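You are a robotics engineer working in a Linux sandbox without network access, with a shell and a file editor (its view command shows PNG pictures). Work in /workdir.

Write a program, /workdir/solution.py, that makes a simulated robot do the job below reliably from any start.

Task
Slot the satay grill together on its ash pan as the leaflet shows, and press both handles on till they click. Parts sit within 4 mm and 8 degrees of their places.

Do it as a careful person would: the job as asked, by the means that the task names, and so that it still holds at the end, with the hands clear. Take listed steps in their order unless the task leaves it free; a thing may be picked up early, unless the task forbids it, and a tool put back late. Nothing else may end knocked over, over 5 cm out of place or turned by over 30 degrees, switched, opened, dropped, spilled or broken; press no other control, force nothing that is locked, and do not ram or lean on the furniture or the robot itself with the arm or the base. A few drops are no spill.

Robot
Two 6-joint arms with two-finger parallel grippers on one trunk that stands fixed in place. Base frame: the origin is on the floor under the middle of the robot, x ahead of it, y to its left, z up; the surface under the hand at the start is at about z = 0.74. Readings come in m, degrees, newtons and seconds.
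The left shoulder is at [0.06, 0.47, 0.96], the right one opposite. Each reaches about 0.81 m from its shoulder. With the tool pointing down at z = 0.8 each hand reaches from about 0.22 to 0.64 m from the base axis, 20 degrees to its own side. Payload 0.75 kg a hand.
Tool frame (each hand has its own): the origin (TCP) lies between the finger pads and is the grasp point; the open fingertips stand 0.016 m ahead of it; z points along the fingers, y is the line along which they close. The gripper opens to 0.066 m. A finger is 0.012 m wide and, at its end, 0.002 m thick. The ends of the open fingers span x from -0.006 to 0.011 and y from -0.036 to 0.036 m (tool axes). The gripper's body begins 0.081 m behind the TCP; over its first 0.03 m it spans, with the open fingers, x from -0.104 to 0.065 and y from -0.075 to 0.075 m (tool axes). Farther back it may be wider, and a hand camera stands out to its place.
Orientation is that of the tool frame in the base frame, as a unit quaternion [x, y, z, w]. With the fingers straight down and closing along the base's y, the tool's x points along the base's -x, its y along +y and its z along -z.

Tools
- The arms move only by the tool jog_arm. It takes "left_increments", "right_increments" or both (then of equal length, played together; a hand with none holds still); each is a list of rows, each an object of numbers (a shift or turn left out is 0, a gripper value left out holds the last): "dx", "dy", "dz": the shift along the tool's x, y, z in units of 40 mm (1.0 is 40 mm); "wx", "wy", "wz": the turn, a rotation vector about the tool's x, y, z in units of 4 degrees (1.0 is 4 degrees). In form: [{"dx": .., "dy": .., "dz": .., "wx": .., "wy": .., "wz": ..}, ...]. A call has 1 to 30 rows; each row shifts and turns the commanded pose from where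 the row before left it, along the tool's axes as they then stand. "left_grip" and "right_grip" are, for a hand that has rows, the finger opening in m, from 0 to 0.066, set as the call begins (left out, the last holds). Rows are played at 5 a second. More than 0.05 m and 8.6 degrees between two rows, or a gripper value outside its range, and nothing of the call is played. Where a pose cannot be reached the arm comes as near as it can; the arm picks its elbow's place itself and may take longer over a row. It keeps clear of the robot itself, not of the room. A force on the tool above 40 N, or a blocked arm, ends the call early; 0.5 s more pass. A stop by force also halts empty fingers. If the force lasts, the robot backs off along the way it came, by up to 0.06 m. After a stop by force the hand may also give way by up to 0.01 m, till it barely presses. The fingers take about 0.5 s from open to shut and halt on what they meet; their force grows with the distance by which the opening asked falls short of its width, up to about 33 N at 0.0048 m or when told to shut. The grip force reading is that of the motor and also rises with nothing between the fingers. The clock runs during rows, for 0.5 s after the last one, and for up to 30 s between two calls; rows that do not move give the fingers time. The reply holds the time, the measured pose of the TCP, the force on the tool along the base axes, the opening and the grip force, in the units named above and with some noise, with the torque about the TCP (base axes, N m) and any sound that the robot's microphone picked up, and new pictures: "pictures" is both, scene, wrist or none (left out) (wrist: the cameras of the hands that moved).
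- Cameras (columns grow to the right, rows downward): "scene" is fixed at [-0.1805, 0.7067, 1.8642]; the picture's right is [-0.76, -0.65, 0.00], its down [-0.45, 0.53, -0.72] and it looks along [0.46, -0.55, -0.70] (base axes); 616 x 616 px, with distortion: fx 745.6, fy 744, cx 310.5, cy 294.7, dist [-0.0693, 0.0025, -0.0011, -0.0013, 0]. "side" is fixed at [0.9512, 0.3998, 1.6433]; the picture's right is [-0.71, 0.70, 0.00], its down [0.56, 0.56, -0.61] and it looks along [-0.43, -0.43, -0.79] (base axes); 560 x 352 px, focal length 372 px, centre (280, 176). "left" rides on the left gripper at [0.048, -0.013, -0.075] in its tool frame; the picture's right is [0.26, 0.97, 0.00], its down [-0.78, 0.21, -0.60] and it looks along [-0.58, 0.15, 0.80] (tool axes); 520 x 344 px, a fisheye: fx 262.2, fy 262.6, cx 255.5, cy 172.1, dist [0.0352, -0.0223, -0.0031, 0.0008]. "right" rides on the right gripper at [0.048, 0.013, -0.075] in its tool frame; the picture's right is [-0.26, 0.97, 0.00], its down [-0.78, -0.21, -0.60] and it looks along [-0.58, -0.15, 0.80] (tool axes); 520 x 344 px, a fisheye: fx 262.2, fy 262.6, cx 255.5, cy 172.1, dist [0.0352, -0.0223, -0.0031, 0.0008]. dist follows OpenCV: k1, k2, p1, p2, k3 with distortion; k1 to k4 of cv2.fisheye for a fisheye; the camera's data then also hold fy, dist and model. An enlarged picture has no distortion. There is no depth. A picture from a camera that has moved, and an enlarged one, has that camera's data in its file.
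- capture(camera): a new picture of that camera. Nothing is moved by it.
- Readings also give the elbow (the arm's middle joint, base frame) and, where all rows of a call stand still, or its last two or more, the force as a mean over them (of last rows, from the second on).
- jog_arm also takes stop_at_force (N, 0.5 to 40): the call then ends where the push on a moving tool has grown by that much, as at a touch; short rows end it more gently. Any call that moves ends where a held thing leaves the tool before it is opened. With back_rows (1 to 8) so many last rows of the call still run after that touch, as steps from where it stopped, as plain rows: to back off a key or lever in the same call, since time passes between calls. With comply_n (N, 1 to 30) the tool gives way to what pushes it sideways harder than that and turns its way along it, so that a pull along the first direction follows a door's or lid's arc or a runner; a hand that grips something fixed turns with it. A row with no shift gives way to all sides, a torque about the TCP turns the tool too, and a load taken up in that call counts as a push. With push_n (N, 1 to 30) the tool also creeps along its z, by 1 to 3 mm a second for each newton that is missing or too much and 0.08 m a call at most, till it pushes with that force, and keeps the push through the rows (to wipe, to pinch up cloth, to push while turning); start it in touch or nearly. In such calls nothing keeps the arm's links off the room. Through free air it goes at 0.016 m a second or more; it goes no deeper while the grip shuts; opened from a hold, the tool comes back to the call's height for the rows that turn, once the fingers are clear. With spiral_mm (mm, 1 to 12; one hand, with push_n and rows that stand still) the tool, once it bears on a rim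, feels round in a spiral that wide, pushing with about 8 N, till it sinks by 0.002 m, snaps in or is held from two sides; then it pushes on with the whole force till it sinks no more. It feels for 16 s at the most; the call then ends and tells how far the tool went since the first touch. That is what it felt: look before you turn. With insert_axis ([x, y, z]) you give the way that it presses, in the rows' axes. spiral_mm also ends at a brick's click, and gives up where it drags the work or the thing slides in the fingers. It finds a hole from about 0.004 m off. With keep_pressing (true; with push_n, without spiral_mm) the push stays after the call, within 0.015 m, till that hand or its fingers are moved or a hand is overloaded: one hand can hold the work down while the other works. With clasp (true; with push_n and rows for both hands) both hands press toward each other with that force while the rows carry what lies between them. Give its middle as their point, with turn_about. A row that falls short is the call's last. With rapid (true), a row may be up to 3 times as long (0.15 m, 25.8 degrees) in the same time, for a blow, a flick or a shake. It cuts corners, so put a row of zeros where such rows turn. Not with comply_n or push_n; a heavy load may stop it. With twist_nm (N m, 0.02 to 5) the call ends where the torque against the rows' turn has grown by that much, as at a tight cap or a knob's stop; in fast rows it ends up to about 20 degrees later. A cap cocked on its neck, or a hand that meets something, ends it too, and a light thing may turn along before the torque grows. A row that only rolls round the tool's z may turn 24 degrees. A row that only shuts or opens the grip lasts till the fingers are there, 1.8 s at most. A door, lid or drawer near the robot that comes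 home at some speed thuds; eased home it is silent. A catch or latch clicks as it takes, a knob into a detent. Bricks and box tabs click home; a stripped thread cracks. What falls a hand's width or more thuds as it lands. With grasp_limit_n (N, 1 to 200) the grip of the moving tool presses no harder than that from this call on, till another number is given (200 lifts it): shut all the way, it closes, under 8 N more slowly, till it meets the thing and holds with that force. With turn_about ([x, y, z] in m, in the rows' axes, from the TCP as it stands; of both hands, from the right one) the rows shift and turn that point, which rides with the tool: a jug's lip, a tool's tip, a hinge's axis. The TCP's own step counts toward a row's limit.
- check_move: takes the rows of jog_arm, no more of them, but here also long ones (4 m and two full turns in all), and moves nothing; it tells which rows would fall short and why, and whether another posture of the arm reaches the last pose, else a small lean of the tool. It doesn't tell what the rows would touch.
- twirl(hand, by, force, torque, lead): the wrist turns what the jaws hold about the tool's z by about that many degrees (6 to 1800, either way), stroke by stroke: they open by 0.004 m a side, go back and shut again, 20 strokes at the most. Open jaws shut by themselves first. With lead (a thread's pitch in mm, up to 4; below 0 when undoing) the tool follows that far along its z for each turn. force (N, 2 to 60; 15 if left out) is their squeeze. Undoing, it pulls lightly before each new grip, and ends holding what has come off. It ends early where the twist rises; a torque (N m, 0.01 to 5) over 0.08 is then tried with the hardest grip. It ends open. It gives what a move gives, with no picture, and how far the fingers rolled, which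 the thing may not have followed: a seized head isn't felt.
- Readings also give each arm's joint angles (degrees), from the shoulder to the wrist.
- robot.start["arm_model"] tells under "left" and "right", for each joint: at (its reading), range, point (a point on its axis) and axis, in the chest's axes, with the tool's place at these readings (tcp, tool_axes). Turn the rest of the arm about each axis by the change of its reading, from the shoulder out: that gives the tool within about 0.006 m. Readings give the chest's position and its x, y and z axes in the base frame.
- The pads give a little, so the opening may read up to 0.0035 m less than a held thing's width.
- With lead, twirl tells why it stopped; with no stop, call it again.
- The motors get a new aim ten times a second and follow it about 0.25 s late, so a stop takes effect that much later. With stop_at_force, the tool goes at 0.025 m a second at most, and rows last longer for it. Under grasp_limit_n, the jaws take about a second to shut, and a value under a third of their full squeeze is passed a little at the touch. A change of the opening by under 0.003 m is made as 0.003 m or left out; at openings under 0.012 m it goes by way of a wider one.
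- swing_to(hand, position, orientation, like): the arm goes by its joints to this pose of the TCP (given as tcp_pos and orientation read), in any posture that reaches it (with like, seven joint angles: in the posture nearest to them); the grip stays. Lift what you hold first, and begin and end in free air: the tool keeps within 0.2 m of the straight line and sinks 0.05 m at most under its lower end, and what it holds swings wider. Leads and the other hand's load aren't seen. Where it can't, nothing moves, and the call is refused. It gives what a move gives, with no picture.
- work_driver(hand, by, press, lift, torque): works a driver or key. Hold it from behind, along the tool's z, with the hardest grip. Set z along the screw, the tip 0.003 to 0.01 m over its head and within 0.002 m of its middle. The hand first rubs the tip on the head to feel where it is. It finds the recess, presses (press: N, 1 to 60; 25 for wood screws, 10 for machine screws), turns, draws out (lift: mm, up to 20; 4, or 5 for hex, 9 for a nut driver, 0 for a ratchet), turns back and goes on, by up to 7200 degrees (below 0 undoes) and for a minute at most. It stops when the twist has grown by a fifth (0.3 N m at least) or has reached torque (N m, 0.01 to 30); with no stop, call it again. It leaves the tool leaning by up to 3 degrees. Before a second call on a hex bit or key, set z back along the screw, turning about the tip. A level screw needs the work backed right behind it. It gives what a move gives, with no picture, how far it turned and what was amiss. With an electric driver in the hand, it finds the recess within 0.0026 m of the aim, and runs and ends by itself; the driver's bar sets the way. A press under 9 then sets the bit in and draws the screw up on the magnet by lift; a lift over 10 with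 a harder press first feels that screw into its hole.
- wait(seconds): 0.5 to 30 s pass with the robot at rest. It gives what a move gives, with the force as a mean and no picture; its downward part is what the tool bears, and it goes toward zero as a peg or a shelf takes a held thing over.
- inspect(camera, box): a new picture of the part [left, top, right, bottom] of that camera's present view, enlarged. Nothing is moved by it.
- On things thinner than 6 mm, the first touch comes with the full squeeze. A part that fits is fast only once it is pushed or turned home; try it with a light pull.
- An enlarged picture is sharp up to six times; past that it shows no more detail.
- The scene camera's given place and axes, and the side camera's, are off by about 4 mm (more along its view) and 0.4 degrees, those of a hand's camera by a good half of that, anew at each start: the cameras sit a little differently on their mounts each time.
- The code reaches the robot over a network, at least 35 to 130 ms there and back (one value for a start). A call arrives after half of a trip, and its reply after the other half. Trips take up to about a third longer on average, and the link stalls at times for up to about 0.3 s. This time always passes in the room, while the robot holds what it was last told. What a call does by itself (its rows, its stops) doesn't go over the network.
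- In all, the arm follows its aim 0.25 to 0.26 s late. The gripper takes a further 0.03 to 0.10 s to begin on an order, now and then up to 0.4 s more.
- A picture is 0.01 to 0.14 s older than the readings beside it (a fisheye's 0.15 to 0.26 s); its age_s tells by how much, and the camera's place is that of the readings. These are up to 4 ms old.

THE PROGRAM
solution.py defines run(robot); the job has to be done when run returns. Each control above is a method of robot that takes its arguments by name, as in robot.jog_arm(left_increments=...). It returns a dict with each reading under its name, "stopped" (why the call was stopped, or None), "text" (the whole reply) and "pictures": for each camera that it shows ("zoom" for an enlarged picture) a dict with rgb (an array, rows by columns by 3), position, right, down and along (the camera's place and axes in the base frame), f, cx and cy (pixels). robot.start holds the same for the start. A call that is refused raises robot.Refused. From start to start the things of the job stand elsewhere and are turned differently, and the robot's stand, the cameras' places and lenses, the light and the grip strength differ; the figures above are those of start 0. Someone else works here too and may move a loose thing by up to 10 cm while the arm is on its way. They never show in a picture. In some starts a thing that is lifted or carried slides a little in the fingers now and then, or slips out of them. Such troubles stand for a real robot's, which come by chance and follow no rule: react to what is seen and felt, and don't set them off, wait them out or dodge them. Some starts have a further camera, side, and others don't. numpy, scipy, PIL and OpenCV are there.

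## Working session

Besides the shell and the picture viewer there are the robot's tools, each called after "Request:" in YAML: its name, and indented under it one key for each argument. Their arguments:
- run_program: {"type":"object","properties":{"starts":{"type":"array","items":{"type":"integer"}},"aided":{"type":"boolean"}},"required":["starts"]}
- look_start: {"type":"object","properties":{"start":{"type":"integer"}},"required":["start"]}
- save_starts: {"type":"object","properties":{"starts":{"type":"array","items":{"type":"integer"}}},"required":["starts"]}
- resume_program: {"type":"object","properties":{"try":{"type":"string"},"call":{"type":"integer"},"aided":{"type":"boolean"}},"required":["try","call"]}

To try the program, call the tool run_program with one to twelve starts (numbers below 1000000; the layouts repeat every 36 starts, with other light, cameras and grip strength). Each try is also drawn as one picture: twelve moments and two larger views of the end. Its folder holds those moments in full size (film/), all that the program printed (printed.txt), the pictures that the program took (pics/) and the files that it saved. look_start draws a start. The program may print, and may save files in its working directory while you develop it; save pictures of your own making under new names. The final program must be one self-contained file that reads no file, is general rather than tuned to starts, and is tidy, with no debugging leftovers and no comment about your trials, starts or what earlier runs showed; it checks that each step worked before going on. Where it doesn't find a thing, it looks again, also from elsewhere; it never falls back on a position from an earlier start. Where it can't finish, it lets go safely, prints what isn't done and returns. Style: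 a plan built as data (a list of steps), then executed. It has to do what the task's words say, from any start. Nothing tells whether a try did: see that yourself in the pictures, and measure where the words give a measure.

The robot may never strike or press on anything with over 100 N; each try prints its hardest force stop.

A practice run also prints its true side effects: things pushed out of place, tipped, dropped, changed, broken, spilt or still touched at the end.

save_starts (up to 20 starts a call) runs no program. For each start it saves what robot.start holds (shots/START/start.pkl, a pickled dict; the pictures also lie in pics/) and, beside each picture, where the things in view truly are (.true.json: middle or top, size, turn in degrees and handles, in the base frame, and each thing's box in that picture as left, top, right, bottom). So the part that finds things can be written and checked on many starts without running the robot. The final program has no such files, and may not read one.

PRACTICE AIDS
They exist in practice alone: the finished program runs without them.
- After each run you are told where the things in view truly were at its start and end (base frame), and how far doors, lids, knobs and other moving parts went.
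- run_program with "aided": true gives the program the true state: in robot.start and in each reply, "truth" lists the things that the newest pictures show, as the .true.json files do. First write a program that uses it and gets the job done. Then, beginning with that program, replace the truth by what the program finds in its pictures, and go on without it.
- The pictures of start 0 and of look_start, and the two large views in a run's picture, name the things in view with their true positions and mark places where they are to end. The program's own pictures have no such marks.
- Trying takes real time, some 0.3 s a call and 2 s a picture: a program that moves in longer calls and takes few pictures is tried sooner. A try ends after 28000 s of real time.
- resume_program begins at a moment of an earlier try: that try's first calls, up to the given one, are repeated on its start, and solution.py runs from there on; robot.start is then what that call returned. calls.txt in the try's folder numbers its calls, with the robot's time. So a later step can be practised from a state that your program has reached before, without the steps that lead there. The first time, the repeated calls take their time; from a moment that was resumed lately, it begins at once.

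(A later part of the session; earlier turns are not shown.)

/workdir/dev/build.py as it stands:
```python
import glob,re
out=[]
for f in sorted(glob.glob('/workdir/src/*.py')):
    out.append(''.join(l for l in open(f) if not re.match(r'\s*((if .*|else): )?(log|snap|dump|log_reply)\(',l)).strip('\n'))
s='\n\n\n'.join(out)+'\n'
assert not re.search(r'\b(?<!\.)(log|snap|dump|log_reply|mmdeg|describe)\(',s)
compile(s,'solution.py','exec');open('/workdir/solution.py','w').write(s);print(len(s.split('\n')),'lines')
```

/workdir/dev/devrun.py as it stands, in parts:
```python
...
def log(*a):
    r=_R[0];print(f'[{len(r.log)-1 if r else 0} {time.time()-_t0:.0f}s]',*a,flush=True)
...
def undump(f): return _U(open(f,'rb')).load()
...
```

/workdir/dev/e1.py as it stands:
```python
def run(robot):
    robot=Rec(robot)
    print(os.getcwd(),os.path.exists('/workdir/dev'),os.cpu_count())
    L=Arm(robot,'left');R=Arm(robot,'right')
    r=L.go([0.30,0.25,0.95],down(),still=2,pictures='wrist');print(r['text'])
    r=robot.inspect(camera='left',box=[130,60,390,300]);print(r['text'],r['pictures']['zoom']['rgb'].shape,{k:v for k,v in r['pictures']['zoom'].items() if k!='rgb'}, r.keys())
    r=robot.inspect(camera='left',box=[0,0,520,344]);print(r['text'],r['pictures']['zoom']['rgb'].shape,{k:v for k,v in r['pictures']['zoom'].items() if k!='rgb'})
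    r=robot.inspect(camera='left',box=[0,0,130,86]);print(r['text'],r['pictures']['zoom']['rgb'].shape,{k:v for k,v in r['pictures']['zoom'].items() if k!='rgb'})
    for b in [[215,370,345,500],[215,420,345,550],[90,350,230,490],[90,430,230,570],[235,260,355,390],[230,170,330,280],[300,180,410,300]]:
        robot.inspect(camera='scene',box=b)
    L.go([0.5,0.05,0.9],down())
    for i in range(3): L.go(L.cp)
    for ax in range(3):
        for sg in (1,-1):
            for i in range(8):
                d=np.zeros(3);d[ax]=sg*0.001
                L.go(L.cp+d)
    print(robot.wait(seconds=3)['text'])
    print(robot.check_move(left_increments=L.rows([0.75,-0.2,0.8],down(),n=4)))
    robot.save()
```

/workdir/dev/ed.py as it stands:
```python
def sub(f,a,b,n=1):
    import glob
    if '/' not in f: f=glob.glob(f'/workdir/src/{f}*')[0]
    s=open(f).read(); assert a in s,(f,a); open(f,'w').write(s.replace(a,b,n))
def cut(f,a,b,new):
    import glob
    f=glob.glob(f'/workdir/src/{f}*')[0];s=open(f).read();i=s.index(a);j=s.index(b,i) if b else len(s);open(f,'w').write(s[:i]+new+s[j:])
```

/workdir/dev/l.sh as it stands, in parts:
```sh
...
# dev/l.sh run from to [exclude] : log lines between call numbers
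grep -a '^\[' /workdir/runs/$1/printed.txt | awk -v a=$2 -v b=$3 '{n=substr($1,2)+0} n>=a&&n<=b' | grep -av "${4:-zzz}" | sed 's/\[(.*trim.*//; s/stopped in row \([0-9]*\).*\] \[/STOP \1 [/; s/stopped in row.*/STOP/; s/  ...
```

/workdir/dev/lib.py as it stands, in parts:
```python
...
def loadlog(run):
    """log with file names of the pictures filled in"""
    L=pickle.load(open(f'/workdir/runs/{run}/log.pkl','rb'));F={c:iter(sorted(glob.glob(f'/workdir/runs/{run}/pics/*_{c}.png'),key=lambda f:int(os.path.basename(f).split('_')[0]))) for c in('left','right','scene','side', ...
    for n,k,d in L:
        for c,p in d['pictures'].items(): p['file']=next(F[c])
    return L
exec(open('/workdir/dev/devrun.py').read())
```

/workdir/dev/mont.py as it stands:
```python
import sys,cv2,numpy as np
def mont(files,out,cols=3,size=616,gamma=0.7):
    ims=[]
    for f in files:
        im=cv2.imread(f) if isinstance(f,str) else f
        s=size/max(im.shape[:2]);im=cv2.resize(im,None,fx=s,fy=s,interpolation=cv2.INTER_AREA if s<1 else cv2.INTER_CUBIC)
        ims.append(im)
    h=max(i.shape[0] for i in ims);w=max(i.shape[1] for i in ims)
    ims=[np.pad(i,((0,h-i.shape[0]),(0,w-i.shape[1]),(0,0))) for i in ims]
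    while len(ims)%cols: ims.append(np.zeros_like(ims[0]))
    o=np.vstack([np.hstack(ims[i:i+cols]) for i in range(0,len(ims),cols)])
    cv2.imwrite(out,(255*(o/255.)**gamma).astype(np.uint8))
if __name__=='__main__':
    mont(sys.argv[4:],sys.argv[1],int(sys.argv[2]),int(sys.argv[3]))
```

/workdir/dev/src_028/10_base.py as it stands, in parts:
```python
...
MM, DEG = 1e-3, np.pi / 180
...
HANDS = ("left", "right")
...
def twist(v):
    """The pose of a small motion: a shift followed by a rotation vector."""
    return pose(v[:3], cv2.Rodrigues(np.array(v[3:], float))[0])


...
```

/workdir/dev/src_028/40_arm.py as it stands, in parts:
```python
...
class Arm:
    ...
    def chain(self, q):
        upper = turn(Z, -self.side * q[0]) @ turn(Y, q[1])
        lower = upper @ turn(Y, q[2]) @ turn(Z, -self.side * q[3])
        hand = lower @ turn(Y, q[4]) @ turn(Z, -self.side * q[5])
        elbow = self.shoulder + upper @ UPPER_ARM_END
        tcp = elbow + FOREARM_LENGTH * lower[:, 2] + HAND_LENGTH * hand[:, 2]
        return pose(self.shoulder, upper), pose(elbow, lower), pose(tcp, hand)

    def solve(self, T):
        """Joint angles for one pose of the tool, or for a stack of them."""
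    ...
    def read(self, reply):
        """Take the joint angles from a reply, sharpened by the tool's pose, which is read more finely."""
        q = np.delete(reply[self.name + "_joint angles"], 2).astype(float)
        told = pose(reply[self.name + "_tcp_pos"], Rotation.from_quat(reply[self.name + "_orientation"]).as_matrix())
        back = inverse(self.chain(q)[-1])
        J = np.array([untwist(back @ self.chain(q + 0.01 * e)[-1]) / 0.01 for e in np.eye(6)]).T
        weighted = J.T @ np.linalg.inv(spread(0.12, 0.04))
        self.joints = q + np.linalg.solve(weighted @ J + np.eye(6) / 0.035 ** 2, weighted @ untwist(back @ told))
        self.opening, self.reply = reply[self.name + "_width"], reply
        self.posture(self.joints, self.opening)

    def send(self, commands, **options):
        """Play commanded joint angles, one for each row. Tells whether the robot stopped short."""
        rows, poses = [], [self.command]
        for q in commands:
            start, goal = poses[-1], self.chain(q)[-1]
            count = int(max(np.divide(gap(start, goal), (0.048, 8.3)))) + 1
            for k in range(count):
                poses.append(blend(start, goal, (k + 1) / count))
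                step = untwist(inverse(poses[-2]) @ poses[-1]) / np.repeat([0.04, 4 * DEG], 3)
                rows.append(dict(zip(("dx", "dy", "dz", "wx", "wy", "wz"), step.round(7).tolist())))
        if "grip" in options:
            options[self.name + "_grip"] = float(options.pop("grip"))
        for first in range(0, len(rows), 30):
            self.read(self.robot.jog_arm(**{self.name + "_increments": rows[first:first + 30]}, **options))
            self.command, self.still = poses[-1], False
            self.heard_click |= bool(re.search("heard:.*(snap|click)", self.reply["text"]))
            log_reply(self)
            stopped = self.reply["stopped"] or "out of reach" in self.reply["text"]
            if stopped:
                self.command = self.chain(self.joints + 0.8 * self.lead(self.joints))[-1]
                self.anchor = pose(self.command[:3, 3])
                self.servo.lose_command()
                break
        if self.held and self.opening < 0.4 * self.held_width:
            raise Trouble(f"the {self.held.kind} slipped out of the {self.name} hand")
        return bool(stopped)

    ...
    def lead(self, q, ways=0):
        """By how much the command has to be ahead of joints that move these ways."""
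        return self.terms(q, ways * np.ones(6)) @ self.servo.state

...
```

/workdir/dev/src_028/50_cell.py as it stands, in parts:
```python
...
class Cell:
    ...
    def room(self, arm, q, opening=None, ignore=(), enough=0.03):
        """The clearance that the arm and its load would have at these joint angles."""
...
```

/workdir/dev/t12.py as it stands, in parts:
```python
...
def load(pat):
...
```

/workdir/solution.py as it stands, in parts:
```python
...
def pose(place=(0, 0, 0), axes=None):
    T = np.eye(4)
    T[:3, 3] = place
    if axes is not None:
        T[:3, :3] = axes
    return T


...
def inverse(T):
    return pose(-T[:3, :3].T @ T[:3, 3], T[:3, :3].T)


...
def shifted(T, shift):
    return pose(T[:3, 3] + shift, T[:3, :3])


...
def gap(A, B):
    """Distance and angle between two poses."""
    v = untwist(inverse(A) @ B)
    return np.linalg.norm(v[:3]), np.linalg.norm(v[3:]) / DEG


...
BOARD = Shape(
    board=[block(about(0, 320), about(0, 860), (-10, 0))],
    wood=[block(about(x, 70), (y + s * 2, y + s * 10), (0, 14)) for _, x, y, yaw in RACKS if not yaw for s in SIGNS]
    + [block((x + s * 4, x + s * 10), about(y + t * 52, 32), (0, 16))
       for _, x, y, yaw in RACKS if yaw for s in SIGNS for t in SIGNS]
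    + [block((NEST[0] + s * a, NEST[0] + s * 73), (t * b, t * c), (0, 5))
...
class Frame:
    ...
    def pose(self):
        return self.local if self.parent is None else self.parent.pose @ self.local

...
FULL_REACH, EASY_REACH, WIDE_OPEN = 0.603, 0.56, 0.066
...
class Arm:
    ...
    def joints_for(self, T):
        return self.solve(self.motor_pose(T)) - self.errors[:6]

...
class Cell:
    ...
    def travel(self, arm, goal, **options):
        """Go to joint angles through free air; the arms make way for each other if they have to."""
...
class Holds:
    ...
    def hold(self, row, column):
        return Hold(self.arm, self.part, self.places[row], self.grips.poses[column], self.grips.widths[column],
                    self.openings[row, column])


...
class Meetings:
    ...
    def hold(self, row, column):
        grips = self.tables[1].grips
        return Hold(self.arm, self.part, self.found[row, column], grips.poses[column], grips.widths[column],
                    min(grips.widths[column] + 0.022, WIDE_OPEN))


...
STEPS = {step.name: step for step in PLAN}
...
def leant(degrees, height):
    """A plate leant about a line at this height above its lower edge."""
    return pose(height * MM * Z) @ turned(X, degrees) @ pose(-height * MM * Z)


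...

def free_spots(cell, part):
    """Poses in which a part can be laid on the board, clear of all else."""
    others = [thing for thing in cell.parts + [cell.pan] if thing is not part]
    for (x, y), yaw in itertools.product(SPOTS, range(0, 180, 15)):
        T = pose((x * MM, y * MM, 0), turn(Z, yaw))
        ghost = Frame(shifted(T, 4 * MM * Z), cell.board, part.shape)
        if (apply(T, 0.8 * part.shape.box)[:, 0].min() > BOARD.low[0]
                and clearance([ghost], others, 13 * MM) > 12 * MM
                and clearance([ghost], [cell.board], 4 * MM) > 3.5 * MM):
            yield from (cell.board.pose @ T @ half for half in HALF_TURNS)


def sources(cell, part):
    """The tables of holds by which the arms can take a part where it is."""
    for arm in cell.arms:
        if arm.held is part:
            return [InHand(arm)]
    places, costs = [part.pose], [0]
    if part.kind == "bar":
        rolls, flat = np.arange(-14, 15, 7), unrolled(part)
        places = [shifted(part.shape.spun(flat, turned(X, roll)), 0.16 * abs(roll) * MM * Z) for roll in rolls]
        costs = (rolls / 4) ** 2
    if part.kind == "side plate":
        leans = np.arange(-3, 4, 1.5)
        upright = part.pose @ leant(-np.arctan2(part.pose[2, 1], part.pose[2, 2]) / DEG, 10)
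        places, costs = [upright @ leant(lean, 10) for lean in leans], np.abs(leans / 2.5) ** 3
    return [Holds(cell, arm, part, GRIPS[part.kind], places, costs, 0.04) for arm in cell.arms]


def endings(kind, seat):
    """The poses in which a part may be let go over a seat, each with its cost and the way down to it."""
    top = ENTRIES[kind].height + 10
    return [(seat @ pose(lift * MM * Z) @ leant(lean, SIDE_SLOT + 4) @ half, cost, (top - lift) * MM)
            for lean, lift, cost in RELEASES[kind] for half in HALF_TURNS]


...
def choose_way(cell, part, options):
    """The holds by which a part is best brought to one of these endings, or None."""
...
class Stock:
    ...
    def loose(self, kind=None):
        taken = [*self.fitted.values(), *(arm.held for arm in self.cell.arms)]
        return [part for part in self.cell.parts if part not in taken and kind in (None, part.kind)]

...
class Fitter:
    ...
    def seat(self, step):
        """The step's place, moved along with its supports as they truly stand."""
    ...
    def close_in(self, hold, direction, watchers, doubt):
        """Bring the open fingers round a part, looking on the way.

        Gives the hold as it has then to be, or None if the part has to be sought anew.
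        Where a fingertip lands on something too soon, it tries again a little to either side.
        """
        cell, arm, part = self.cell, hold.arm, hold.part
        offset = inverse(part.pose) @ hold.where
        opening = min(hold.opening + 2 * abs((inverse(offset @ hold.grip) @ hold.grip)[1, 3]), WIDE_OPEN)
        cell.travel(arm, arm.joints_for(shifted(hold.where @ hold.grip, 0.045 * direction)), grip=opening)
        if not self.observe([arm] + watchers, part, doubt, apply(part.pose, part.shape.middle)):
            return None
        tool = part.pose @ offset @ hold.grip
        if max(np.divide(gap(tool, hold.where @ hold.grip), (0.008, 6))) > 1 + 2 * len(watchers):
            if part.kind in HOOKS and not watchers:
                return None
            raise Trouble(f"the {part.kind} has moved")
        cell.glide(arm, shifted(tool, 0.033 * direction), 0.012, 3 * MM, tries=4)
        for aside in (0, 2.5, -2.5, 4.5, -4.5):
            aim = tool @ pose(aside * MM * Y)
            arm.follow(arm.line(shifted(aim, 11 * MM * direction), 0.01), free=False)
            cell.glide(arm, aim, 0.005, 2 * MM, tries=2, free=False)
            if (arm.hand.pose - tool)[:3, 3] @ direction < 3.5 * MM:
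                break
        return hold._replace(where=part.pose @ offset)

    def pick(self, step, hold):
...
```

```bash
cd /workdir && cat > dev/t40.py <<'EOF'
import sys;sys.path.insert(0,'/workdir/dev')
from lib import *
np.set_printoptions(precision=1,suppress=True,linewidth=200)
run,n=sys.argv[1],int(sys.argv[2])
f=undump(f'/workdir/runs/{run}/state_{n-1}.pkl');L=pickle.load(open(f'/workdir/runs/{run}/log.pkl','rb'))
nm,k,d=L[n];h='left' if 'left_increments' in k else 'right';arm=f.cell.arms[HANDS.index(h)]
print(d['stopped']);T=arm.command
for i,r in enumerate(k[h+'_increments'][:16]):
    T=T@twist(np.array([r[x] for x in('dx','dy','dz','wx','wy','wz')])*np.repeat([.04,4*DEG],3))
    q=arm.solve(T);qq=q-arm.lead(q)
    print(i+1,q,'tcp',arm.chain(qq)[-1][:3,3]/MM,'room %.1f'%(f.cell.room(arm,qq)/MM))
print(d[h+'_joint angles'],d[h+'_tcp_pos'],L[n-1][2][h+'_tcp_pos'])
EOF
python3 dev/t40.py 029_start150 382; grep -a -h -B6 'grasp.*left side plate' runs/02[679]_start*/printed.txt | grep -a 'way\|see side' | sed 's/\[(.*trim.*//; s/|.*//; s/ [0-9]*s\]/]/' | tr -s ' ' | grep -a -o 'l#[0-4] c[0-9.]*' | cut -c1-3 | sort | uniq -c
```

```text
stopped in row 13 (right hand): the force on the tool passed its limit at 40 N (the readings are from after the stop); the commanded pose is now the measured one
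1 [  8.5  52.   50.5 -23.5  49.3  51.6] tcp [ 718.  -432.9  838.2] room 30.0
2 [  8.5  51.1  50.5 -23.2  50.1  51.2] tcp [ 717.3 -433.   846.7] room 30.0
3 [  8.5  50.3  50.5 -22.9  50.8  50.8] tcp [ 716.4 -433.1  854.8] room 30.0
4 [  8.5  49.8  50.5 -22.8  51.3  50.6] tcp [ 715.9 -433.2  859.5] room 30.0
5 [  8.5  49.7  50.5 -22.7  51.4  50.5] tcp [ 715.7 -433.2  860.9] room 30.0
6 [  8.5  52.3  52.7 -23.4  49.9  51.2] tcp [ 705.7 -435.   819.9] room 20.5
7 [  8.5  52.3  54.4 -24.   48.3  52.1] tcp [ 702.9 -435.5  811.4] room 16.2
8 [  8.5  52.5  55.7 -24.5  47.   53. ] tcp [ 700.8 -435.9  803.4] room 8.2
9 [  8.5  52.5  56.6 -24.9  46.1  53.5] tcp [ 699.  -436.1  798.8] room 3.5
10 [  8.5  52.5  56.9 -25.   45.9  53.6] tcp [ 698.4 -436.1  797.4] room 2.2
11 [ 10.4  48.4  57.5 -25.6  46.5  54.7] tcp [ 702.5 -416.4  838.8] room 30.0
12 [ 13.8  46.2  58.7 -26.8  47.2  57. ] tcp [ 696.5 -381.7  857. ] room 30.0
13 [ 17.3  43.9  59.9 -28.   47.8  59.2] tcp [ 688.2 -347.7  875.1] room 30.0
14 [ 20.8  41.6  61.  -29.3  48.4  61.5] tcp [ 677.6 -314.6  893.2] room 30.0
15 [ 24.2  39.4  62.2 -30.5  49.1  63.7] tcp [ 664.7 -282.5  911. ] room 30.0
16 [ 27.7  37.1  63.4 -31.8  49.7  66. ] tcp [ 649.8 -251.6  928.7] room 30.0
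[11.2, 53.9, 0.0, 58.8, -25.2, 46.7, 55.5] [0.69, -0.4079, 0.7995] [0.7137, -0.4336, 0.8156]
     11 l#1
     50 l#2
```

```bash
cd /workdir && cat > /tmp/e5.py <<'EOF'
import sys; sys.path.insert(0,'/workdir/dev')
from ed import *
sub('70','''def free_spots(cell, part):''','''def stance(part):
    """A part's pose; for a side plate that stands on the board, as it would be without its lean."""
    T = part.pose
    standing = part.kind == "side plate" and part.parent.shape is BOARD and T[2, 2] > 0.95
    return T @ leant(-np.arctan2(T[2, 1], T[2, 2]) / DEG, 10) if standing else T


def free_spots(cell, part):''')
sub('70','''        upright = part.pose @ leant(-np.arctan2(part.pose[2, 1], part.pose[2, 2]) / DEG, 10)
        places, costs = [upright @ leant(lean, 10) for lean in leans], np.abs(leans / 2.5) ** 3
''','''        places, costs = [stance(part) @ leant(lean, 10) for lean in leans], np.abs(leans / 2.5) ** 3
''')
sub('80','''        offset = inverse(part.pose) @ hold.where
        opening = min(hold.opening + 2 * abs((inverse(offset @ hold.grip) @ hold.grip)[1, 3]), WIDE_OPEN)
        cell.travel(arm, arm.joints_for(shifted(hold.where @ hold.grip, 0.045 * direction)), grip=opening)
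''','''        offset, planned = inverse(stance(part)) @ hold.where, hold.where @ hold.grip
        opening = min(hold.opening + 2 * abs((inverse(planned) @ part.pose @ hold.grip)[1, 3]), WIDE_OPEN)
        cell.travel(arm, arm.joints_for(shifted(planned, 0.045 * direction)), grip=opening)
''')
sub('80','''        tool = part.pose @ offset @ hold.grip
        if max(np.divide(gap(tool, hold.where @ hold.grip), (0.008, 6))) > 1 + 2 * len(watchers):
''','''        tool = stance(part) @ offset @ hold.grip
        if max(np.divide(gap(tool, planned), (0.008, 6))) > 1 + 2 * len(watchers):
''')
sub('80','''        return hold._replace(where=part.pose @ offset)
''','''        return hold._replace(where=stance(part) @ offset)
''')
EOF
python3 /tmp/e5.py; python3 dev/build.py; python3 dev/chk.py; cp -r src dev/src_030; cp solution.py dev/solution_030.py
python3 - <<'EOF'
import sys;sys.path.insert(0,'/workdir/dev')
from lib import *
f=undump('/workdir/runs/029_start166/state_289.pkl')
p=f.stock.loose('side plate')[0];p.pose=p.pose@leant(4,10)
print(p.pose[2].round(3),stance(p)[2].round(3),stance(f.cell.board)[2],stance(f.stock.loose('bar')[0])[2].round(2))
h=choose_way(f.cell,p,endings('side plate',f.seat(STEPS['near side plate'])));print(h[0].where[2].round(3))
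EOF
```

```text
2453 lines
unused {'__init__', '_'}
undefined set()
attrs never read set()
confirm unused {'column', 'row'} undefined set()
long 0 120
[-0.   -0.    1.    0.75] [-0.   -0.    1.    0.75] [-0.    0.    1.    0.75] [0.   0.   1.   0.75]
[0 0s] way hand_to_hand 5.6 l#1 c2.0 lean40 at(36,55) w3/31 s562 n18 | r#235 c0.2 lean40 at(-18,57) w3/25 s523 n1 | r#0 c0.9 lean40 at(-18,57) w3/31 s512 n16
[-0.   -0.03  1.    0.75]
```

```bash
cd /workdir && cmp solution.py dev/solution_030.py && ls runs | tail -3
```

```text
029_start157
029_start161
029_start166
```

Request:
run_program:
  starts: [24,25,26,27,28,29,30,31,32,33]

```text
start 24: the program ran to its end; ended at 1165 s after 712 calls; force stops 0; side effects: none; picture: runs/030_start24/film.png
truly, at the start (base frame, m): end plate middle [0.44, 0.18, 0.802], turned -90.0 degrees; end plate middle [0.44, 0.32, 0.802], turned -90.0 degrees; dividing plate middle [0.44, 0.25, 0.781], turned -90.0 degrees; side plate middle [0.622, 0.265, 0.784], turned -90.0 degrees; side plate middle [0.562, 0.265, 0.784], turned -90.0 degrees; charcoal grate middle [0.61, -0.314, 0.773], turned -32.0 degrees; charcoal grate middle [0.625, -0.443, 0.769], turned 166.0 degrees; grill bar middle [0.444, -0.193, 0.754], turned -90.0 degrees; grill bar middle [0.444, -0.231, 0.754], turned -90.0 degrees; grill bar middle [0.525, -0.431, 0.754], turned -1.0 degrees; grill bar middle [0.444, -0.307, 0.754], turned -90.0 degrees; grill bar middle [0.422, -0.359, 0.754], turned 68.0 degrees; wooden handle middle [0.359, -0.435, 0.762], turned 81.0 degrees; wooden handle middle [0.43, -0.441, 0.762], turned -166.0 degrees; grill kitting board middle [0.51, -0.025, 0.753], turned -90.0 degrees; ash pan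 middle [0.525, -0.025, 0.76], turned -90.0 degrees
truly, at the end (base frame, m): end plate middle [0.524, 0.075, 0.808], turned -90.0 degrees; end plate middle [0.525, -0.125, 0.808], turned -90.0 degrees; dividing plate middle [0.525, -0.025, 0.787], turned 90.0 degrees; side plate middle [0.478, -0.025, 0.806], turned -90.0 degrees; side plate middle [0.572, -0.025, 0.806], turned -90.0 degrees; charcoal grate middle [0.523, 0.026, 0.779], turned 90.0 degrees; charcoal grate middle [0.524, -0.075, 0.779], turned 90.0 degrees; grill bar middle [0.525, -0.097, 0.839], turned -90.0 degrees; grill bar middle [0.525, -0.061, 0.839], turned -90.0 degrees; grill bar middle [0.526, 0.011, 0.839], turned 90.0 degrees; grill bar middle [0.525, -0.025, 0.839], turned 90.0 degrees; grill bar middle [0.526, 0.046, 0.839], turned 90.0 degrees; wooden handle middle [0.524, 0.075, 0.856], turned 89.0 degrees; wooden handle middle [0.525, -0.125, 0.856], turned 90.0 degrees
Trying the outer left bar again: the bar has moved.
The grill is together and both handles have clicked.

start 25: the program ran to its end; ended at 971 s after 658 calls; force stops 0; side effects: none; picture: runs/030_start25/film.png
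truly, at the start (base frame, m): end plate middle [0.44, 0.13, 0.802], turned -90.0 degrees; end plate middle [0.44, 0.27, 0.802], turned -90.0 degrees; dividing plate middle [0.44, 0.2, 0.781], turned -90.0 degrees; side plate middle [0.622, 0.215, 0.784], turned -90.0 degrees; side plate middle [0.562, 0.215, 0.784], turned -90.0 degrees; charcoal grate middle [0.59, -0.282, 0.773], turned -138.0 degrees; charcoal grate middle [0.583, -0.422, 0.773], turned -99.0 degrees; grill bar middle [0.381, -0.484, 0.754], turned -13.0 degrees; grill bar middle [0.643, -0.498, 0.754], turned 92.0 degrees; grill bar middle [0.444, -0.319, 0.754], turned -90.0 degrees; grill bar middle [0.444, -0.357, 0.754], turned -90.0 degrees; grill bar middle [0.398, -0.391, 0.754], turned -91.0 degrees; wooden handle middle [0.461, -0.237, 0.762], turned 62.0 degrees; wooden handle middle [0.427, -0.52, 0.759], turned -169.0 degrees; ash pan middle [0.525, -0.075, 0.76], turned -90.0 degrees; grill kitting board middle [0.51, -0.075, 0.753], turned -90.0 degrees
truly, at the end (base frame, m): end plate middle [0.525, 0.026, 0.808], turned -90.0 degrees; end plate middle [0.526, -0.175, 0.808], turned 90.0 degrees; dividing plate middle [0.526, -0.075, 0.787], turned 90.0 degrees; side plate middle [0.478, -0.075, 0.806], turned -90.0 degrees; side plate middle [0.573, -0.075, 0.806], turned -90.0 degrees; charcoal grate middle [0.525, -0.026, 0.779], turned -90.0 degrees; charcoal grate middle [0.527, -0.124, 0.779], turned -90.0 degrees; grill bar middle [0.526, -0.11, 0.839], turned 90.0 degrees; grill bar middle [0.528, -0.147, 0.839], turned 90.0 degrees; grill bar middle [0.527, -0.074, 0.839], turned 90.0 degrees; grill bar middle [0.525, -0.002, 0.839], turned 90.0 degrees; grill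 bar middle [0.526, -0.039, 0.839], turned 90.0 degrees; wooden handle middle [0.525, 0.026, 0.856], turned 91.0 degrees; wooden handle middle [0.526, -0.175, 0.856], turned -91.0 degrees; green work t-shirt middle [0.693, 0.493, 0.784], its own corners (two of the hem, then the upper outer ends) [[0.787, 0.501, 0.743], [0.683, 0.475, 0.742], [0.774, 0.621, 0.752], [0.762, 0.433, 0.741]], the middle of its top edge [0.583, 0.525, 0.745], 12% lying open
The grill is together and both handles have clicked.

start 26: the program ran to its end; ended at 988 s after 675 calls; force stops 0; side effects: none; picture: runs/030_start26/film.png
truly, at the start (base frame, m): end plate middle [0.44, 0.18, 0.802], turned -90.0 degrees; end plate middle [0.44, 0.32, 0.802], turned -90.0 degrees; dividing plate middle [0.44, 0.25, 0.781], turned -90.0 degrees; side plate middle [0.622, 0.265, 0.784], turned -90.0 degrees; side plate middle [0.562, 0.265, 0.784], turned -90.0 degrees; charcoal grate middle [0.584, -0.226, 0.773], turned 137.0 degrees; charcoal grate middle [0.653, -0.395, 0.769], turned 75.0 degrees; grill bar middle [0.444, -0.193, 0.754], turned -90.0 degrees; grill bar middle [0.444, -0.231, 0.754], turned -90.0 degrees; grill bar middle [0.538, -0.386, 0.754], turned -2.0 degrees; grill bar middle [0.416, -0.276, 0.754], turned -98.0 degrees; grill bar middle [0.398, -0.421, 0.754], turned -164.0 degrees; wooden handle middle [0.479, -0.395, 0.762], turned 96.0 degrees; wooden handle middle [0.317, -0.349, 0.751], turned -144.0 degrees; grill kitting board middle [0.51, -0.025, 0.753], turned -90.0 degrees; ash pan middle [0.525, -0.025, 0.76], turned -90.0 degrees
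truly, at the end (base frame, m): end plate middle [0.526, 0.075, 0.808], turned -90.0 degrees; end plate middle [0.525, -0.125, 0.808], turned -90.0 degrees; dividing plate middle [0.526, -0.025, 0.787], turned 90.0 degrees; side plate middle [0.478, -0.025, 0.806], turned -90.0 degrees; side plate middle [0.573, -0.025, 0.806], turned -90.0 degrees; charcoal grate middle [0.526, -0.074, 0.779], turned 90.0 degrees; charcoal grate middle [0.526, 0.025, 0.779], turned 90.0 degrees; grill bar middle [0.526, -0.061, 0.839], turned -90.0 degrees; grill bar middle [0.525, 0.046, 0.839], turned -90.0 degrees; grill bar middle [0.524, -0.098, 0.839], turned 90.0 degrees; grill bar middle [0.524, -0.026, 0.839], turned 90.0 degrees; grill bar middle [0.524, 0.011, 0.839], turned -90.0 degrees; wooden handle middle [0.525, -0.125, 0.856], turned -90.0 degrees; wooden handle middle [0.526, 0.075, 0.856], turned -90.0 degrees
The grill is together and both handles have clicked.

start 27: the program ran to its end; ended at 1156 s after 737 calls; force stops 0; side effects: none; picture: runs/030_start27/film.png
truly, at the start (base frame, m): end plate middle [0.49, 0.18, 0.802], turned -90.0 degrees; end plate middle [0.49, 0.32, 0.802], turned -90.0 degrees; dividing plate middle [0.49, 0.25, 0.781], turned -90.0 degrees; side plate middle [0.672, 0.265, 0.784], turned -90.0 degrees; side plate middle [0.612, 0.265, 0.784], turned -90.0 degrees; charcoal grate middle [0.648, -0.24, 0.773], turned -90.0 degrees; charcoal grate middle [0.529, -0.232, 0.773], turned -14.0 degrees; grill bar middle [0.716, -0.307, 0.754], turned -177.0 degrees; grill bar middle [0.421, -0.147, 0.754], turned -97.0 degrees; grill bar middle [0.405, -0.292, 0.754], turned 8.0 degrees; grill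 bar middle [0.494, -0.307, 0.754], turned -90.0 degrees; grill bar middle [0.604, -0.344, 0.754], turned -96.0 degrees; wooden handle middle [0.598, -0.464, 0.76], turned -149.0 degrees; wooden handle middle [0.469, -0.377, 0.762], turned 112.0 degrees; grill kitting board middle [0.56, -0.025, 0.753], turned -90.0 degrees; ash pan middle [0.575, -0.025, 0.76], turned -90.0 degrees
truly, at the end (base frame, m): end plate middle [0.538, 0.075, 0.808], turned -86.0 degrees; end plate middle [0.551, -0.125, 0.808], turned 94.0 degrees; dividing plate middle [0.544, -0.025, 0.787], turned 94.0 degrees; side plate middle [0.497, -0.028, 0.806], turned -86.0 degrees; side plate middle [0.592, -0.022, 0.806], turned -86.0 degrees; charcoal grate middle [0.54, 0.026, 0.779], turned -86.0 degrees; charcoal grate middle [0.547, -0.076, 0.779], turned -87.0 degrees; grill bar middle [0.55, -0.097, 0.839], turned 93.0 degrees; grill bar middle [0.543, 0.011, 0.839], turned -86.0 degrees; grill bar middle [0.54, 0.047, 0.839], turned -86.0 degrees; grill bar middle [0.545, -0.026, 0.839], turned -86.0 degrees; grill bar middle [0.548, -0.061, 0.839], turned -86.0 degrees; wooden handle middle [0.538, 0.075, 0.856], turned -87.0 degrees; wooden handle middle [0.551, -0.125, 0.856], turned -87.0 degrees
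The grill is together and both handles have clicked.

start 28: the program ran to its end; ended at 1084 s after 725 calls; force stops 0; side effects: none; picture: runs/030_start28/film.png
truly, at the start (base frame, m): end plate middle [0.39, 0.13, 0.802], turned -90.0 degrees; end plate middle [0.39, 0.27, 0.802], turned -90.0 degrees; dividing plate middle [0.39, 0.2, 0.781], turned -90.0 degrees; side plate middle [0.572, 0.215, 0.784], turned -90.0 degrees; side plate middle [0.512, 0.215, 0.784], turned -90.0 degrees; charcoal grate middle [0.545, -0.31, 0.773], turned -178.0 degrees; charcoal grate middle [0.548, -0.42, 0.773], turned -90.0 degrees; grill bar middle [0.394, -0.243, 0.754], turned -90.0 degrees; grill bar middle [0.394, -0.281, 0.754], turned -90.0 degrees; grill bar middle [0.318, -0.323, 0.754], turned 87.0 degrees; grill bar middle [0.394, -0.357, 0.754], turned -90.0 degrees; grill bar middle [0.394, -0.395, 0.754], turned -90.0 degrees; wooden handle middle [0.523, -0.517, 0.759], turned 115.0 degrees; wooden handle middle [0.305, -0.474, 0.762], turned 104.0 degrees; ash pan middle [0.475, -0.075, 0.76], turned -90.0 degrees; grill kitting board middle [0.46, -0.075, 0.753], turned -90.0 degrees
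truly, at the end (base frame, m): end plate middle [0.476, -0.175, 0.808], turned 90.0 degrees; end plate middle [0.475, 0.025, 0.808], turned 90.0 degrees; dividing plate middle [0.475, -0.075, 0.787], turned 90.0 degrees; side plate middle [0.429, -0.075, 0.806], turned -90.0 degrees; side plate middle [0.523, -0.075, 0.806], turned -90.0 degrees; charcoal grate middle [0.477, -0.124, 0.779], turned -90.0 degrees; charcoal grate middle [0.476, -0.025, 0.779], turned 90.0 degrees; grill bar middle [0.476, -0.147, 0.839], turned -90.0 degrees; grill bar middle [0.476, -0.112, 0.839], turned -90.0 degrees; grill bar middle [0.477, -0.003, 0.839], turned -90.0 degrees; grill bar middle [0.477, -0.075, 0.839], turned 90.0 degrees; grill bar middle [0.475, -0.039, 0.839], turned 90.0 degrees; wooden handle middle [0.475, 0.025, 0.856], turned -90.0 degrees; wooden handle middle [0.476, -0.175, 0.856], turned -91.0 degrees; green work t-shirt middle [0.643, 0.492, 0.784], its own corners (two of the hem, then the upper outer ends) [[0.737, 0.5, 0.743], [0.633, 0.474, 0.742], [0.724, 0.621, 0.752], [0.712, 0.433, 0.741]], the middle of its top edge [0.533, 0.524, 0.745], 12% lying open; ash pan middle [0.475, -0.075, 0.76], turned -90.0 degrees
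Trying the inner left bar again: the bar slipped out of the right hand.
The grill is together and both handles have clicked.

start 29: the program ran to its end; ended at 996 s after 665 calls; force stops 0; side effects: none; picture: runs/030_start29/film.png
truly, at the start (base frame, m): end plate middle [0.39, 0.18, 0.802], turned -90.0 degrees; end plate middle [0.39, 0.32, 0.802], turned -90.0 degrees; dividing plate middle [0.39, 0.25, 0.781], turned -90.0 degrees; side plate middle [0.572, 0.265, 0.784], turned -90.0 degrees; side plate middle [0.512, 0.265, 0.784], turned -90.0 degrees; charcoal grate middle [0.506, -0.227, 0.773], turned 103.0 degrees; charcoal grate middle [0.514, -0.437, 0.773], turned 45.0 degrees; grill bar middle [0.614, -0.327, 0.754], turned 177.0 degrees; grill bar middle [0.375, -0.206, 0.754], turned 114.0 degrees; grill bar middle [0.298, -0.44, 0.754], turned 32.0 degrees; grill bar middle [0.394, -0.307, 0.754], turned -90.0 degrees; grill bar middle [0.371, -0.263, 0.754], turned -100.0 degrees; wooden handle middle [0.364, -0.349, 0.762], turned 116.0 degrees; wooden handle middle [0.539, -0.324, 0.762], turned 89.0 degrees; ash pan middle [0.475, -0.025, 0.76], turned -90.0 degrees; grill kitting board middle [0.46, -0.025, 0.753], turned -90.0 degrees
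truly, at the end (base frame, m): end plate middle [0.475, 0.075, 0.808], turned 90.0 degrees; end plate middle [0.474, -0.125, 0.808], turned -90.0 degrees; dividing plate middle [0.474, -0.025, 0.787], turned -90.0 degrees; side plate middle [0.522, -0.025, 0.806], turned -90.0 degrees; side plate middle [0.428, -0.025, 0.806], turned -90.0 degrees; charcoal grate middle [0.476, 0.025, 0.779], turned 90.0 degrees; charcoal grate middle [0.475, -0.075, 0.779], turned -90.0 degrees; grill bar middle [0.474, -0.097, 0.839], turned 90.0 degrees; grill bar middle [0.474, 0.047, 0.839], turned 90.0 degrees; grill bar middle [0.476, 0.01, 0.839], turned -90.0 degrees; grill bar middle [0.475, -0.062, 0.839], turned 90.0 degrees; grill bar middle [0.476, -0.025, 0.839], turned 90.0 degrees; wooden handle middle [0.474, -0.125, 0.856], turned 89.0 degrees; wooden handle middle [0.475, 0.074, 0.856], turned 90.0 degrees; green work t-shirt middle [0.643, 0.542, 0.784], its own corners (two of the hem, then the upper outer ends) [[0.737, 0.55, 0.743], [0.633, 0.524, 0.742], [0.724, 0.671, 0.752], [0.712, 0.483, 0.741]], the middle of its top edge [0.533, 0.574, 0.745], 12% lying open
The grill is together and both handles have clicked.

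start 30: the program ran to its end; ended at 863 s after 606 calls; force stops 0; side effects: none; picture: runs/030_start30/film.png
truly, at the start (base frame, m): end plate middle [0.34, 0.18, 0.802], turned -90.0 degrees; end plate middle [0.34, 0.32, 0.802], turned -90.0 degrees; dividing plate middle [0.34, 0.25, 0.781], turned -90.0 degrees; side plate middle [0.522, 0.265, 0.784], turned -90.0 degrees; side plate middle [0.462, 0.265, 0.784], turned -90.0 degrees; charcoal grate middle [0.525, -0.238, 0.773], turned -177.0 degrees; charcoal grate middle [0.538, -0.38, 0.773], turned 153.0 degrees; grill bar middle [0.344, -0.193, 0.754], turned -90.0 degrees; grill bar middle [0.45, -0.27, 0.754], turned -2.0 degrees; grill bar middle [0.344, -0.269, 0.754], turned -90.0 degrees; grill bar middle [0.344, -0.307, 0.754], turned -90.0 degrees; grill bar middle [0.344, -0.345, 0.754], turned -90.0 degrees; wooden handle middle [0.391, -0.466, 0.759], turned 136.0 degrees; wooden handle middle [0.319, -0.46, 0.761], turned 28.0 degrees; ash pan middle [0.425, -0.025, 0.76], turned -90.0 degrees; grill kitting board middle [0.41, -0.025, 0.753], turned -90.0 degrees
truly, at the end (base frame, m): end plate middle [0.425, 0.075, 0.808], turned 90.0 degrees; end plate middle [0.425, -0.125, 0.808], turned -90.0 degrees; dividing plate middle [0.425, -0.025, 0.787], turned 90.0 degrees; side plate middle [0.472, -0.025, 0.806], turned 90.0 degrees; side plate middle [0.378, -0.025, 0.806], turned -90.0 degrees; charcoal grate middle [0.426, 0.024, 0.779], turned -90.0 degrees; charcoal grate middle [0.426, -0.075, 0.779], turned 90.0 degrees; grill bar middle [0.426, -0.097, 0.839], turned -90.0 degrees; grill bar middle [0.425, -0.026, 0.839], turned -90.0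 degrees; grill bar middle [0.425, 0.011, 0.839], turned 90.0 degrees; grill bar middle [0.426, -0.061, 0.839], turned 90.0 degrees; grill bar middle [0.425, 0.046, 0.839], turned 90.0 degrees; wooden handle middle [0.425, -0.125, 0.856], turned -90.0 degrees; wooden handle middle [0.425, 0.075, 0.856], turned 89.0 degrees; green work t-shirt middle [0.593, 0.542, 0.784], its own corners (two of the hem, then the upper outer ends) [[0.687, 0.55, 0.743], [0.583, 0.524, 0.742], [0.674, 0.671, 0.752], [0.662, 0.483, 0.741]], the middle of its top edge [0.483, 0.574, 0.745], 12% lying open
The grill is together and both handles have clicked.

start 31: the program ran to its end; ended at 1141 s after 702 calls; force stops 0; side effects: none; picture: runs/030_start31/film.png
truly, at the start (base frame, m): end plate middle [0.44, 0.18, 0.802], turned -90.0 degrees; end plate middle [0.44, 0.32, 0.802], turned -90.0 degrees; dividing plate middle [0.44, 0.25, 0.781], turned -90.0 degrees; side plate middle [0.622, 0.265, 0.784], turned -90.0 degrees; side plate middle [0.562, 0.265, 0.784], turned -90.0 degrees; charcoal grate middle [0.598, -0.24, 0.773], turned -90.0 degrees; charcoal grate middle [0.598, -0.37, 0.773], turned -90.0 degrees; grill bar middle [0.444, -0.193, 0.754], turned -90.0 degrees; grill bar middle [0.444, -0.231, 0.754], turned -90.0 degrees; grill bar middle [0.466, -0.261, 0.754], turned -90.0 degrees; grill bar middle [0.444, -0.307, 0.754], turned -90.0 degrees; grill bar middle [0.562, -0.467, 0.75], turned 106.0 degrees; wooden handle middle [0.497, -0.354, 0.762], turned -94.0 degrees; wooden handle middle [0.362, -0.425, 0.762], turned -94.0 degrees; grill kitting board middle [0.51, -0.025, 0.753], turned -90.0 degrees; ash pan middle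 [0.525, -0.025, 0.76], turned -90.0 degrees
truly, at the end (base frame, m): end plate middle [0.525, -0.125, 0.808], turned 90.0 degrees; end plate middle [0.525, 0.075, 0.808], turned 90.0 degrees; dividing plate middle [0.525, -0.025, 0.787], turned -90.0 degrees; side plate middle [0.478, -0.025, 0.806], turned -90.0 degrees; side plate middle [0.572, -0.025, 0.806], turned -90.0 degrees; charcoal grate middle [0.524, 0.025, 0.779], turned -90.0 degrees; charcoal grate middle [0.523, -0.075, 0.779], turned -90.0 degrees; grill bar middle [0.525, 0.011, 0.839], turned -90.0 degrees; grill bar middle [0.524, -0.061, 0.839], turned -90.0 degrees; grill bar middle [0.526, 0.047, 0.839], turned -90.0 degrees; grill bar middle [0.524, -0.025, 0.839], turned 90.0 degrees; grill bar middle [0.525, -0.097, 0.839], turned 90.0 degrees; wooden handle middle [0.525, 0.075, 0.856], turned -90.0 degrees; wooden handle middle [0.525, -0.125, 0.856], turned 90.0 degrees
Trying the far side plate again: the side plate slipped out of the left hand.
Trying the outer left bar again: the bar slipped out of the right hand.
The grill is together and both handles have clicked.

start 32: the program ran to its end; ended at 1242 s after 772 calls; force stops 0; side effects: none; picture: runs/030_start32/film.png
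truly, at the start (base frame, m): end plate middle [0.49, 0.18, 0.802], turned -90.0 degrees; end plate middle [0.49, 0.32, 0.802], turned -90.0 degrees; dividing plate middle [0.49, 0.25, 0.781], turned -90.0 degrees; side plate middle [0.672, 0.265, 0.784], turned -90.0 degrees; side plate middle [0.612, 0.265, 0.784], turned -90.0 degrees; charcoal grate middle [0.656, -0.249, 0.773], turned -1.0 degrees; charcoal grate middle [0.708, -0.426, 0.769], turned 170.0 degrees; grill bar middle [0.406, -0.188, 0.754], turned 7.0 degrees; grill bar middle [0.494, -0.231, 0.754], turned -90.0 degrees; grill bar middle [0.494, -0.269, 0.754], turned -90.0 degrees; grill bar middle [0.408, -0.358, 0.754], turned -177.0 degrees; grill bar middle [0.494, -0.345, 0.754], turned -90.0 degrees; wooden handle middle [0.409, -0.453, 0.762], turned -103.0 degrees; wooden handle middle [0.55, -0.39, 0.762], turned -126.0 degrees; grill kitting board middle [0.56, -0.025, 0.753], turned -90.0 degrees; ash pan middle [0.575, -0.025, 0.76], turned -90.0 degrees
truly, at the end (base frame, m): end plate middle [0.536, 0.074, 0.808], turned -86.0 degrees; end plate middle [0.55, -0.125, 0.808], turned -86.0 degrees; dividing plate middle [0.544, -0.026, 0.787], turned 94.0 degrees; side plate middle [0.496, -0.029, 0.806], turned -86.0 degrees; side plate middle [0.59, -0.023, 0.806], turned -86.0 degrees; charcoal grate middle [0.547, -0.076, 0.779], turned -86.0 degrees; charcoal grate middle [0.539, 0.025, 0.779], turned -86.0 degrees; grill bar middle [0.546, -0.062, 0.839], turned 94.0 degrees; grill bar middle [0.548, -0.098, 0.839], turned -86.0 degrees; grill bar middle [0.545, -0.025, 0.839], turned -86.0 degrees; grill bar middle [0.539, 0.046, 0.839], turned 94.0 degrees; grill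 bar middle [0.542, 0.01, 0.839], turned 94.0 degrees; wooden handle middle [0.536, 0.074, 0.856], turned -86.0 degrees; wooden handle middle [0.55, -0.125, 0.856], turned 93.0 degrees
The grill is together and both handles have clicked.

start 33: the program ran to its end; ended at 1039 s after 712 calls; force stops 0; side effects: none; picture: runs/030_start33/film.png
truly, at the start (base frame, m): end plate middle [0.39, 0.18, 0.802], turned -90.0 degrees; end plate middle [0.39, 0.32, 0.802], turned -90.0 degrees; dividing plate middle [0.39, 0.25, 0.781], turned -90.0 degrees; side plate middle [0.572, 0.265, 0.784], turned -90.0 degrees; side plate middle [0.512, 0.265, 0.784], turned -90.0 degrees; charcoal grate middle [0.581, -0.21, 0.773], turned -85.0 degrees; charcoal grate middle [0.548, -0.37, 0.773], turned -90.0 degrees; grill bar middle [0.534, -0.453, 0.754], turned 90.0 degrees; grill bar middle [0.294, -0.155, 0.752], turned 18.0 degrees; grill bar middle [0.332, -0.255, 0.754], turned 113.0 degrees; grill bar middle [0.394, -0.307, 0.754], turned -90.0 degrees; grill bar middle [0.305, -0.469, 0.751], turned -66.0 degrees; wooden handle middle [0.408, -0.38, 0.762], turned -111.0 degrees; wooden handle middle [0.311, -0.398, 0.762], turned -41.0 degrees; grill kitting board middle [0.46, -0.025, 0.753], turned -90.0 degrees; ash pan middle [0.475, -0.025, 0.76], turned -90.0 degrees
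truly, at the end (base frame, m): end plate middle [0.475, 0.075, 0.808], turned 90.0 degrees; end plate middle [0.475, -0.125, 0.808], turned -90.0 degrees; dividing plate middle [0.475, -0.025, 0.787], turned -90.0 degrees; side plate middle [0.428, -0.025, 0.806], turned -90.0 degrees; side plate middle [0.522, -0.025, 0.806], turned -90.0 degrees; charcoal grate middle [0.473, 0.024, 0.779], turned -90.0 degrees; charcoal grate middle [0.476, -0.076, 0.779], turned -90.0 degrees; grill bar middle [0.475, 0.011, 0.839], turned 90.0 degrees; grill bar middle [0.475, -0.097, 0.839], turned -90.0 degrees; grill bar middle [0.474, -0.026, 0.839], turned -90.0 degrees; grill bar middle [0.475, 0.046, 0.839], turned -90.0 degrees; grill bar middle [0.475, -0.061, 0.839], turned 90.0 degrees; wooden handle middle [0.475, 0.075, 0.856], turned 90.0 degrees; wooden handle middle [0.475, -0.125, 0.856], turned -91.0 degrees; green work t-shirt middle [0.643, 0.542, 0.784], its own corners (two of the hem, then the upper outer ends) [[0.737, 0.55, 0.743], [0.633, 0.524, 0.742], [0.724, 0.671, 0.752], [0.712, 0.483, 0.741]], the middle of its top edge [0.533, 0.574, 0.745], 12% lying open
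The grill is together and both handles have clicked.
```

```bash
cd /workdir; ls runs/030_start31/film
```

```text
00_0s.png
01_38s.png
02_82s.png
03_130s.png
04_189s.png
05_270s.png
06_356s.png
07_502s.png
08_689s.png
09_852s.png
10_995s.png
11_1141s.png
```

View /workdir/runs/030_start31/film.png

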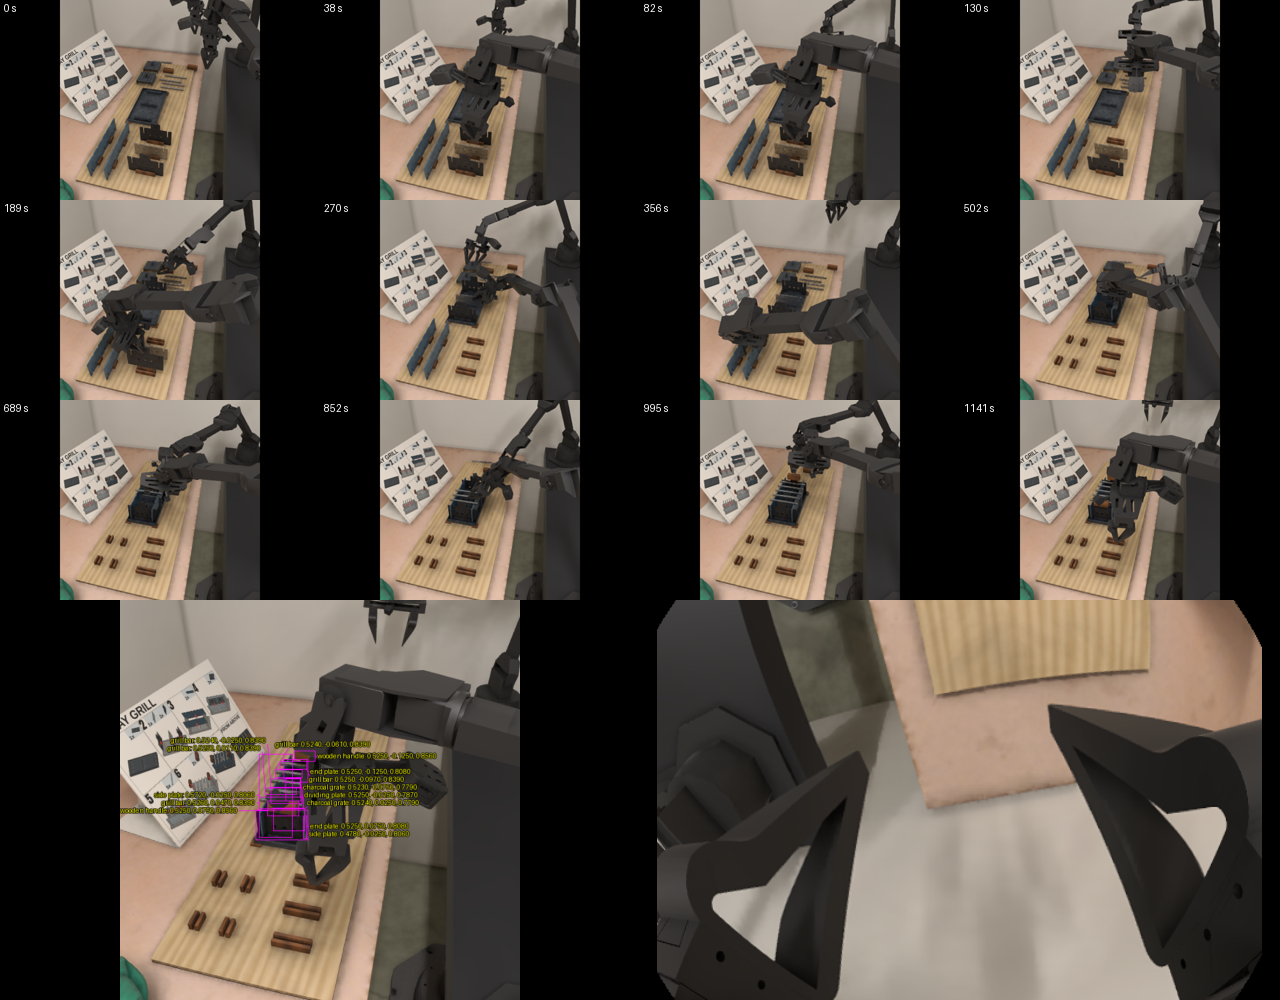

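```bash
cd /workdir && cmp solution.py dev/solution_030.py; python3 -c "print([(n,n%36) for n in (3627,7232,36030,108012,252014,360016,540019,720021)])"
```

```text
[(3627, 27), (7232, 32), (36030, 30), (108012, 12), (252014, 14), (360016, 16), (540019, 19), (720021, 21)]
```

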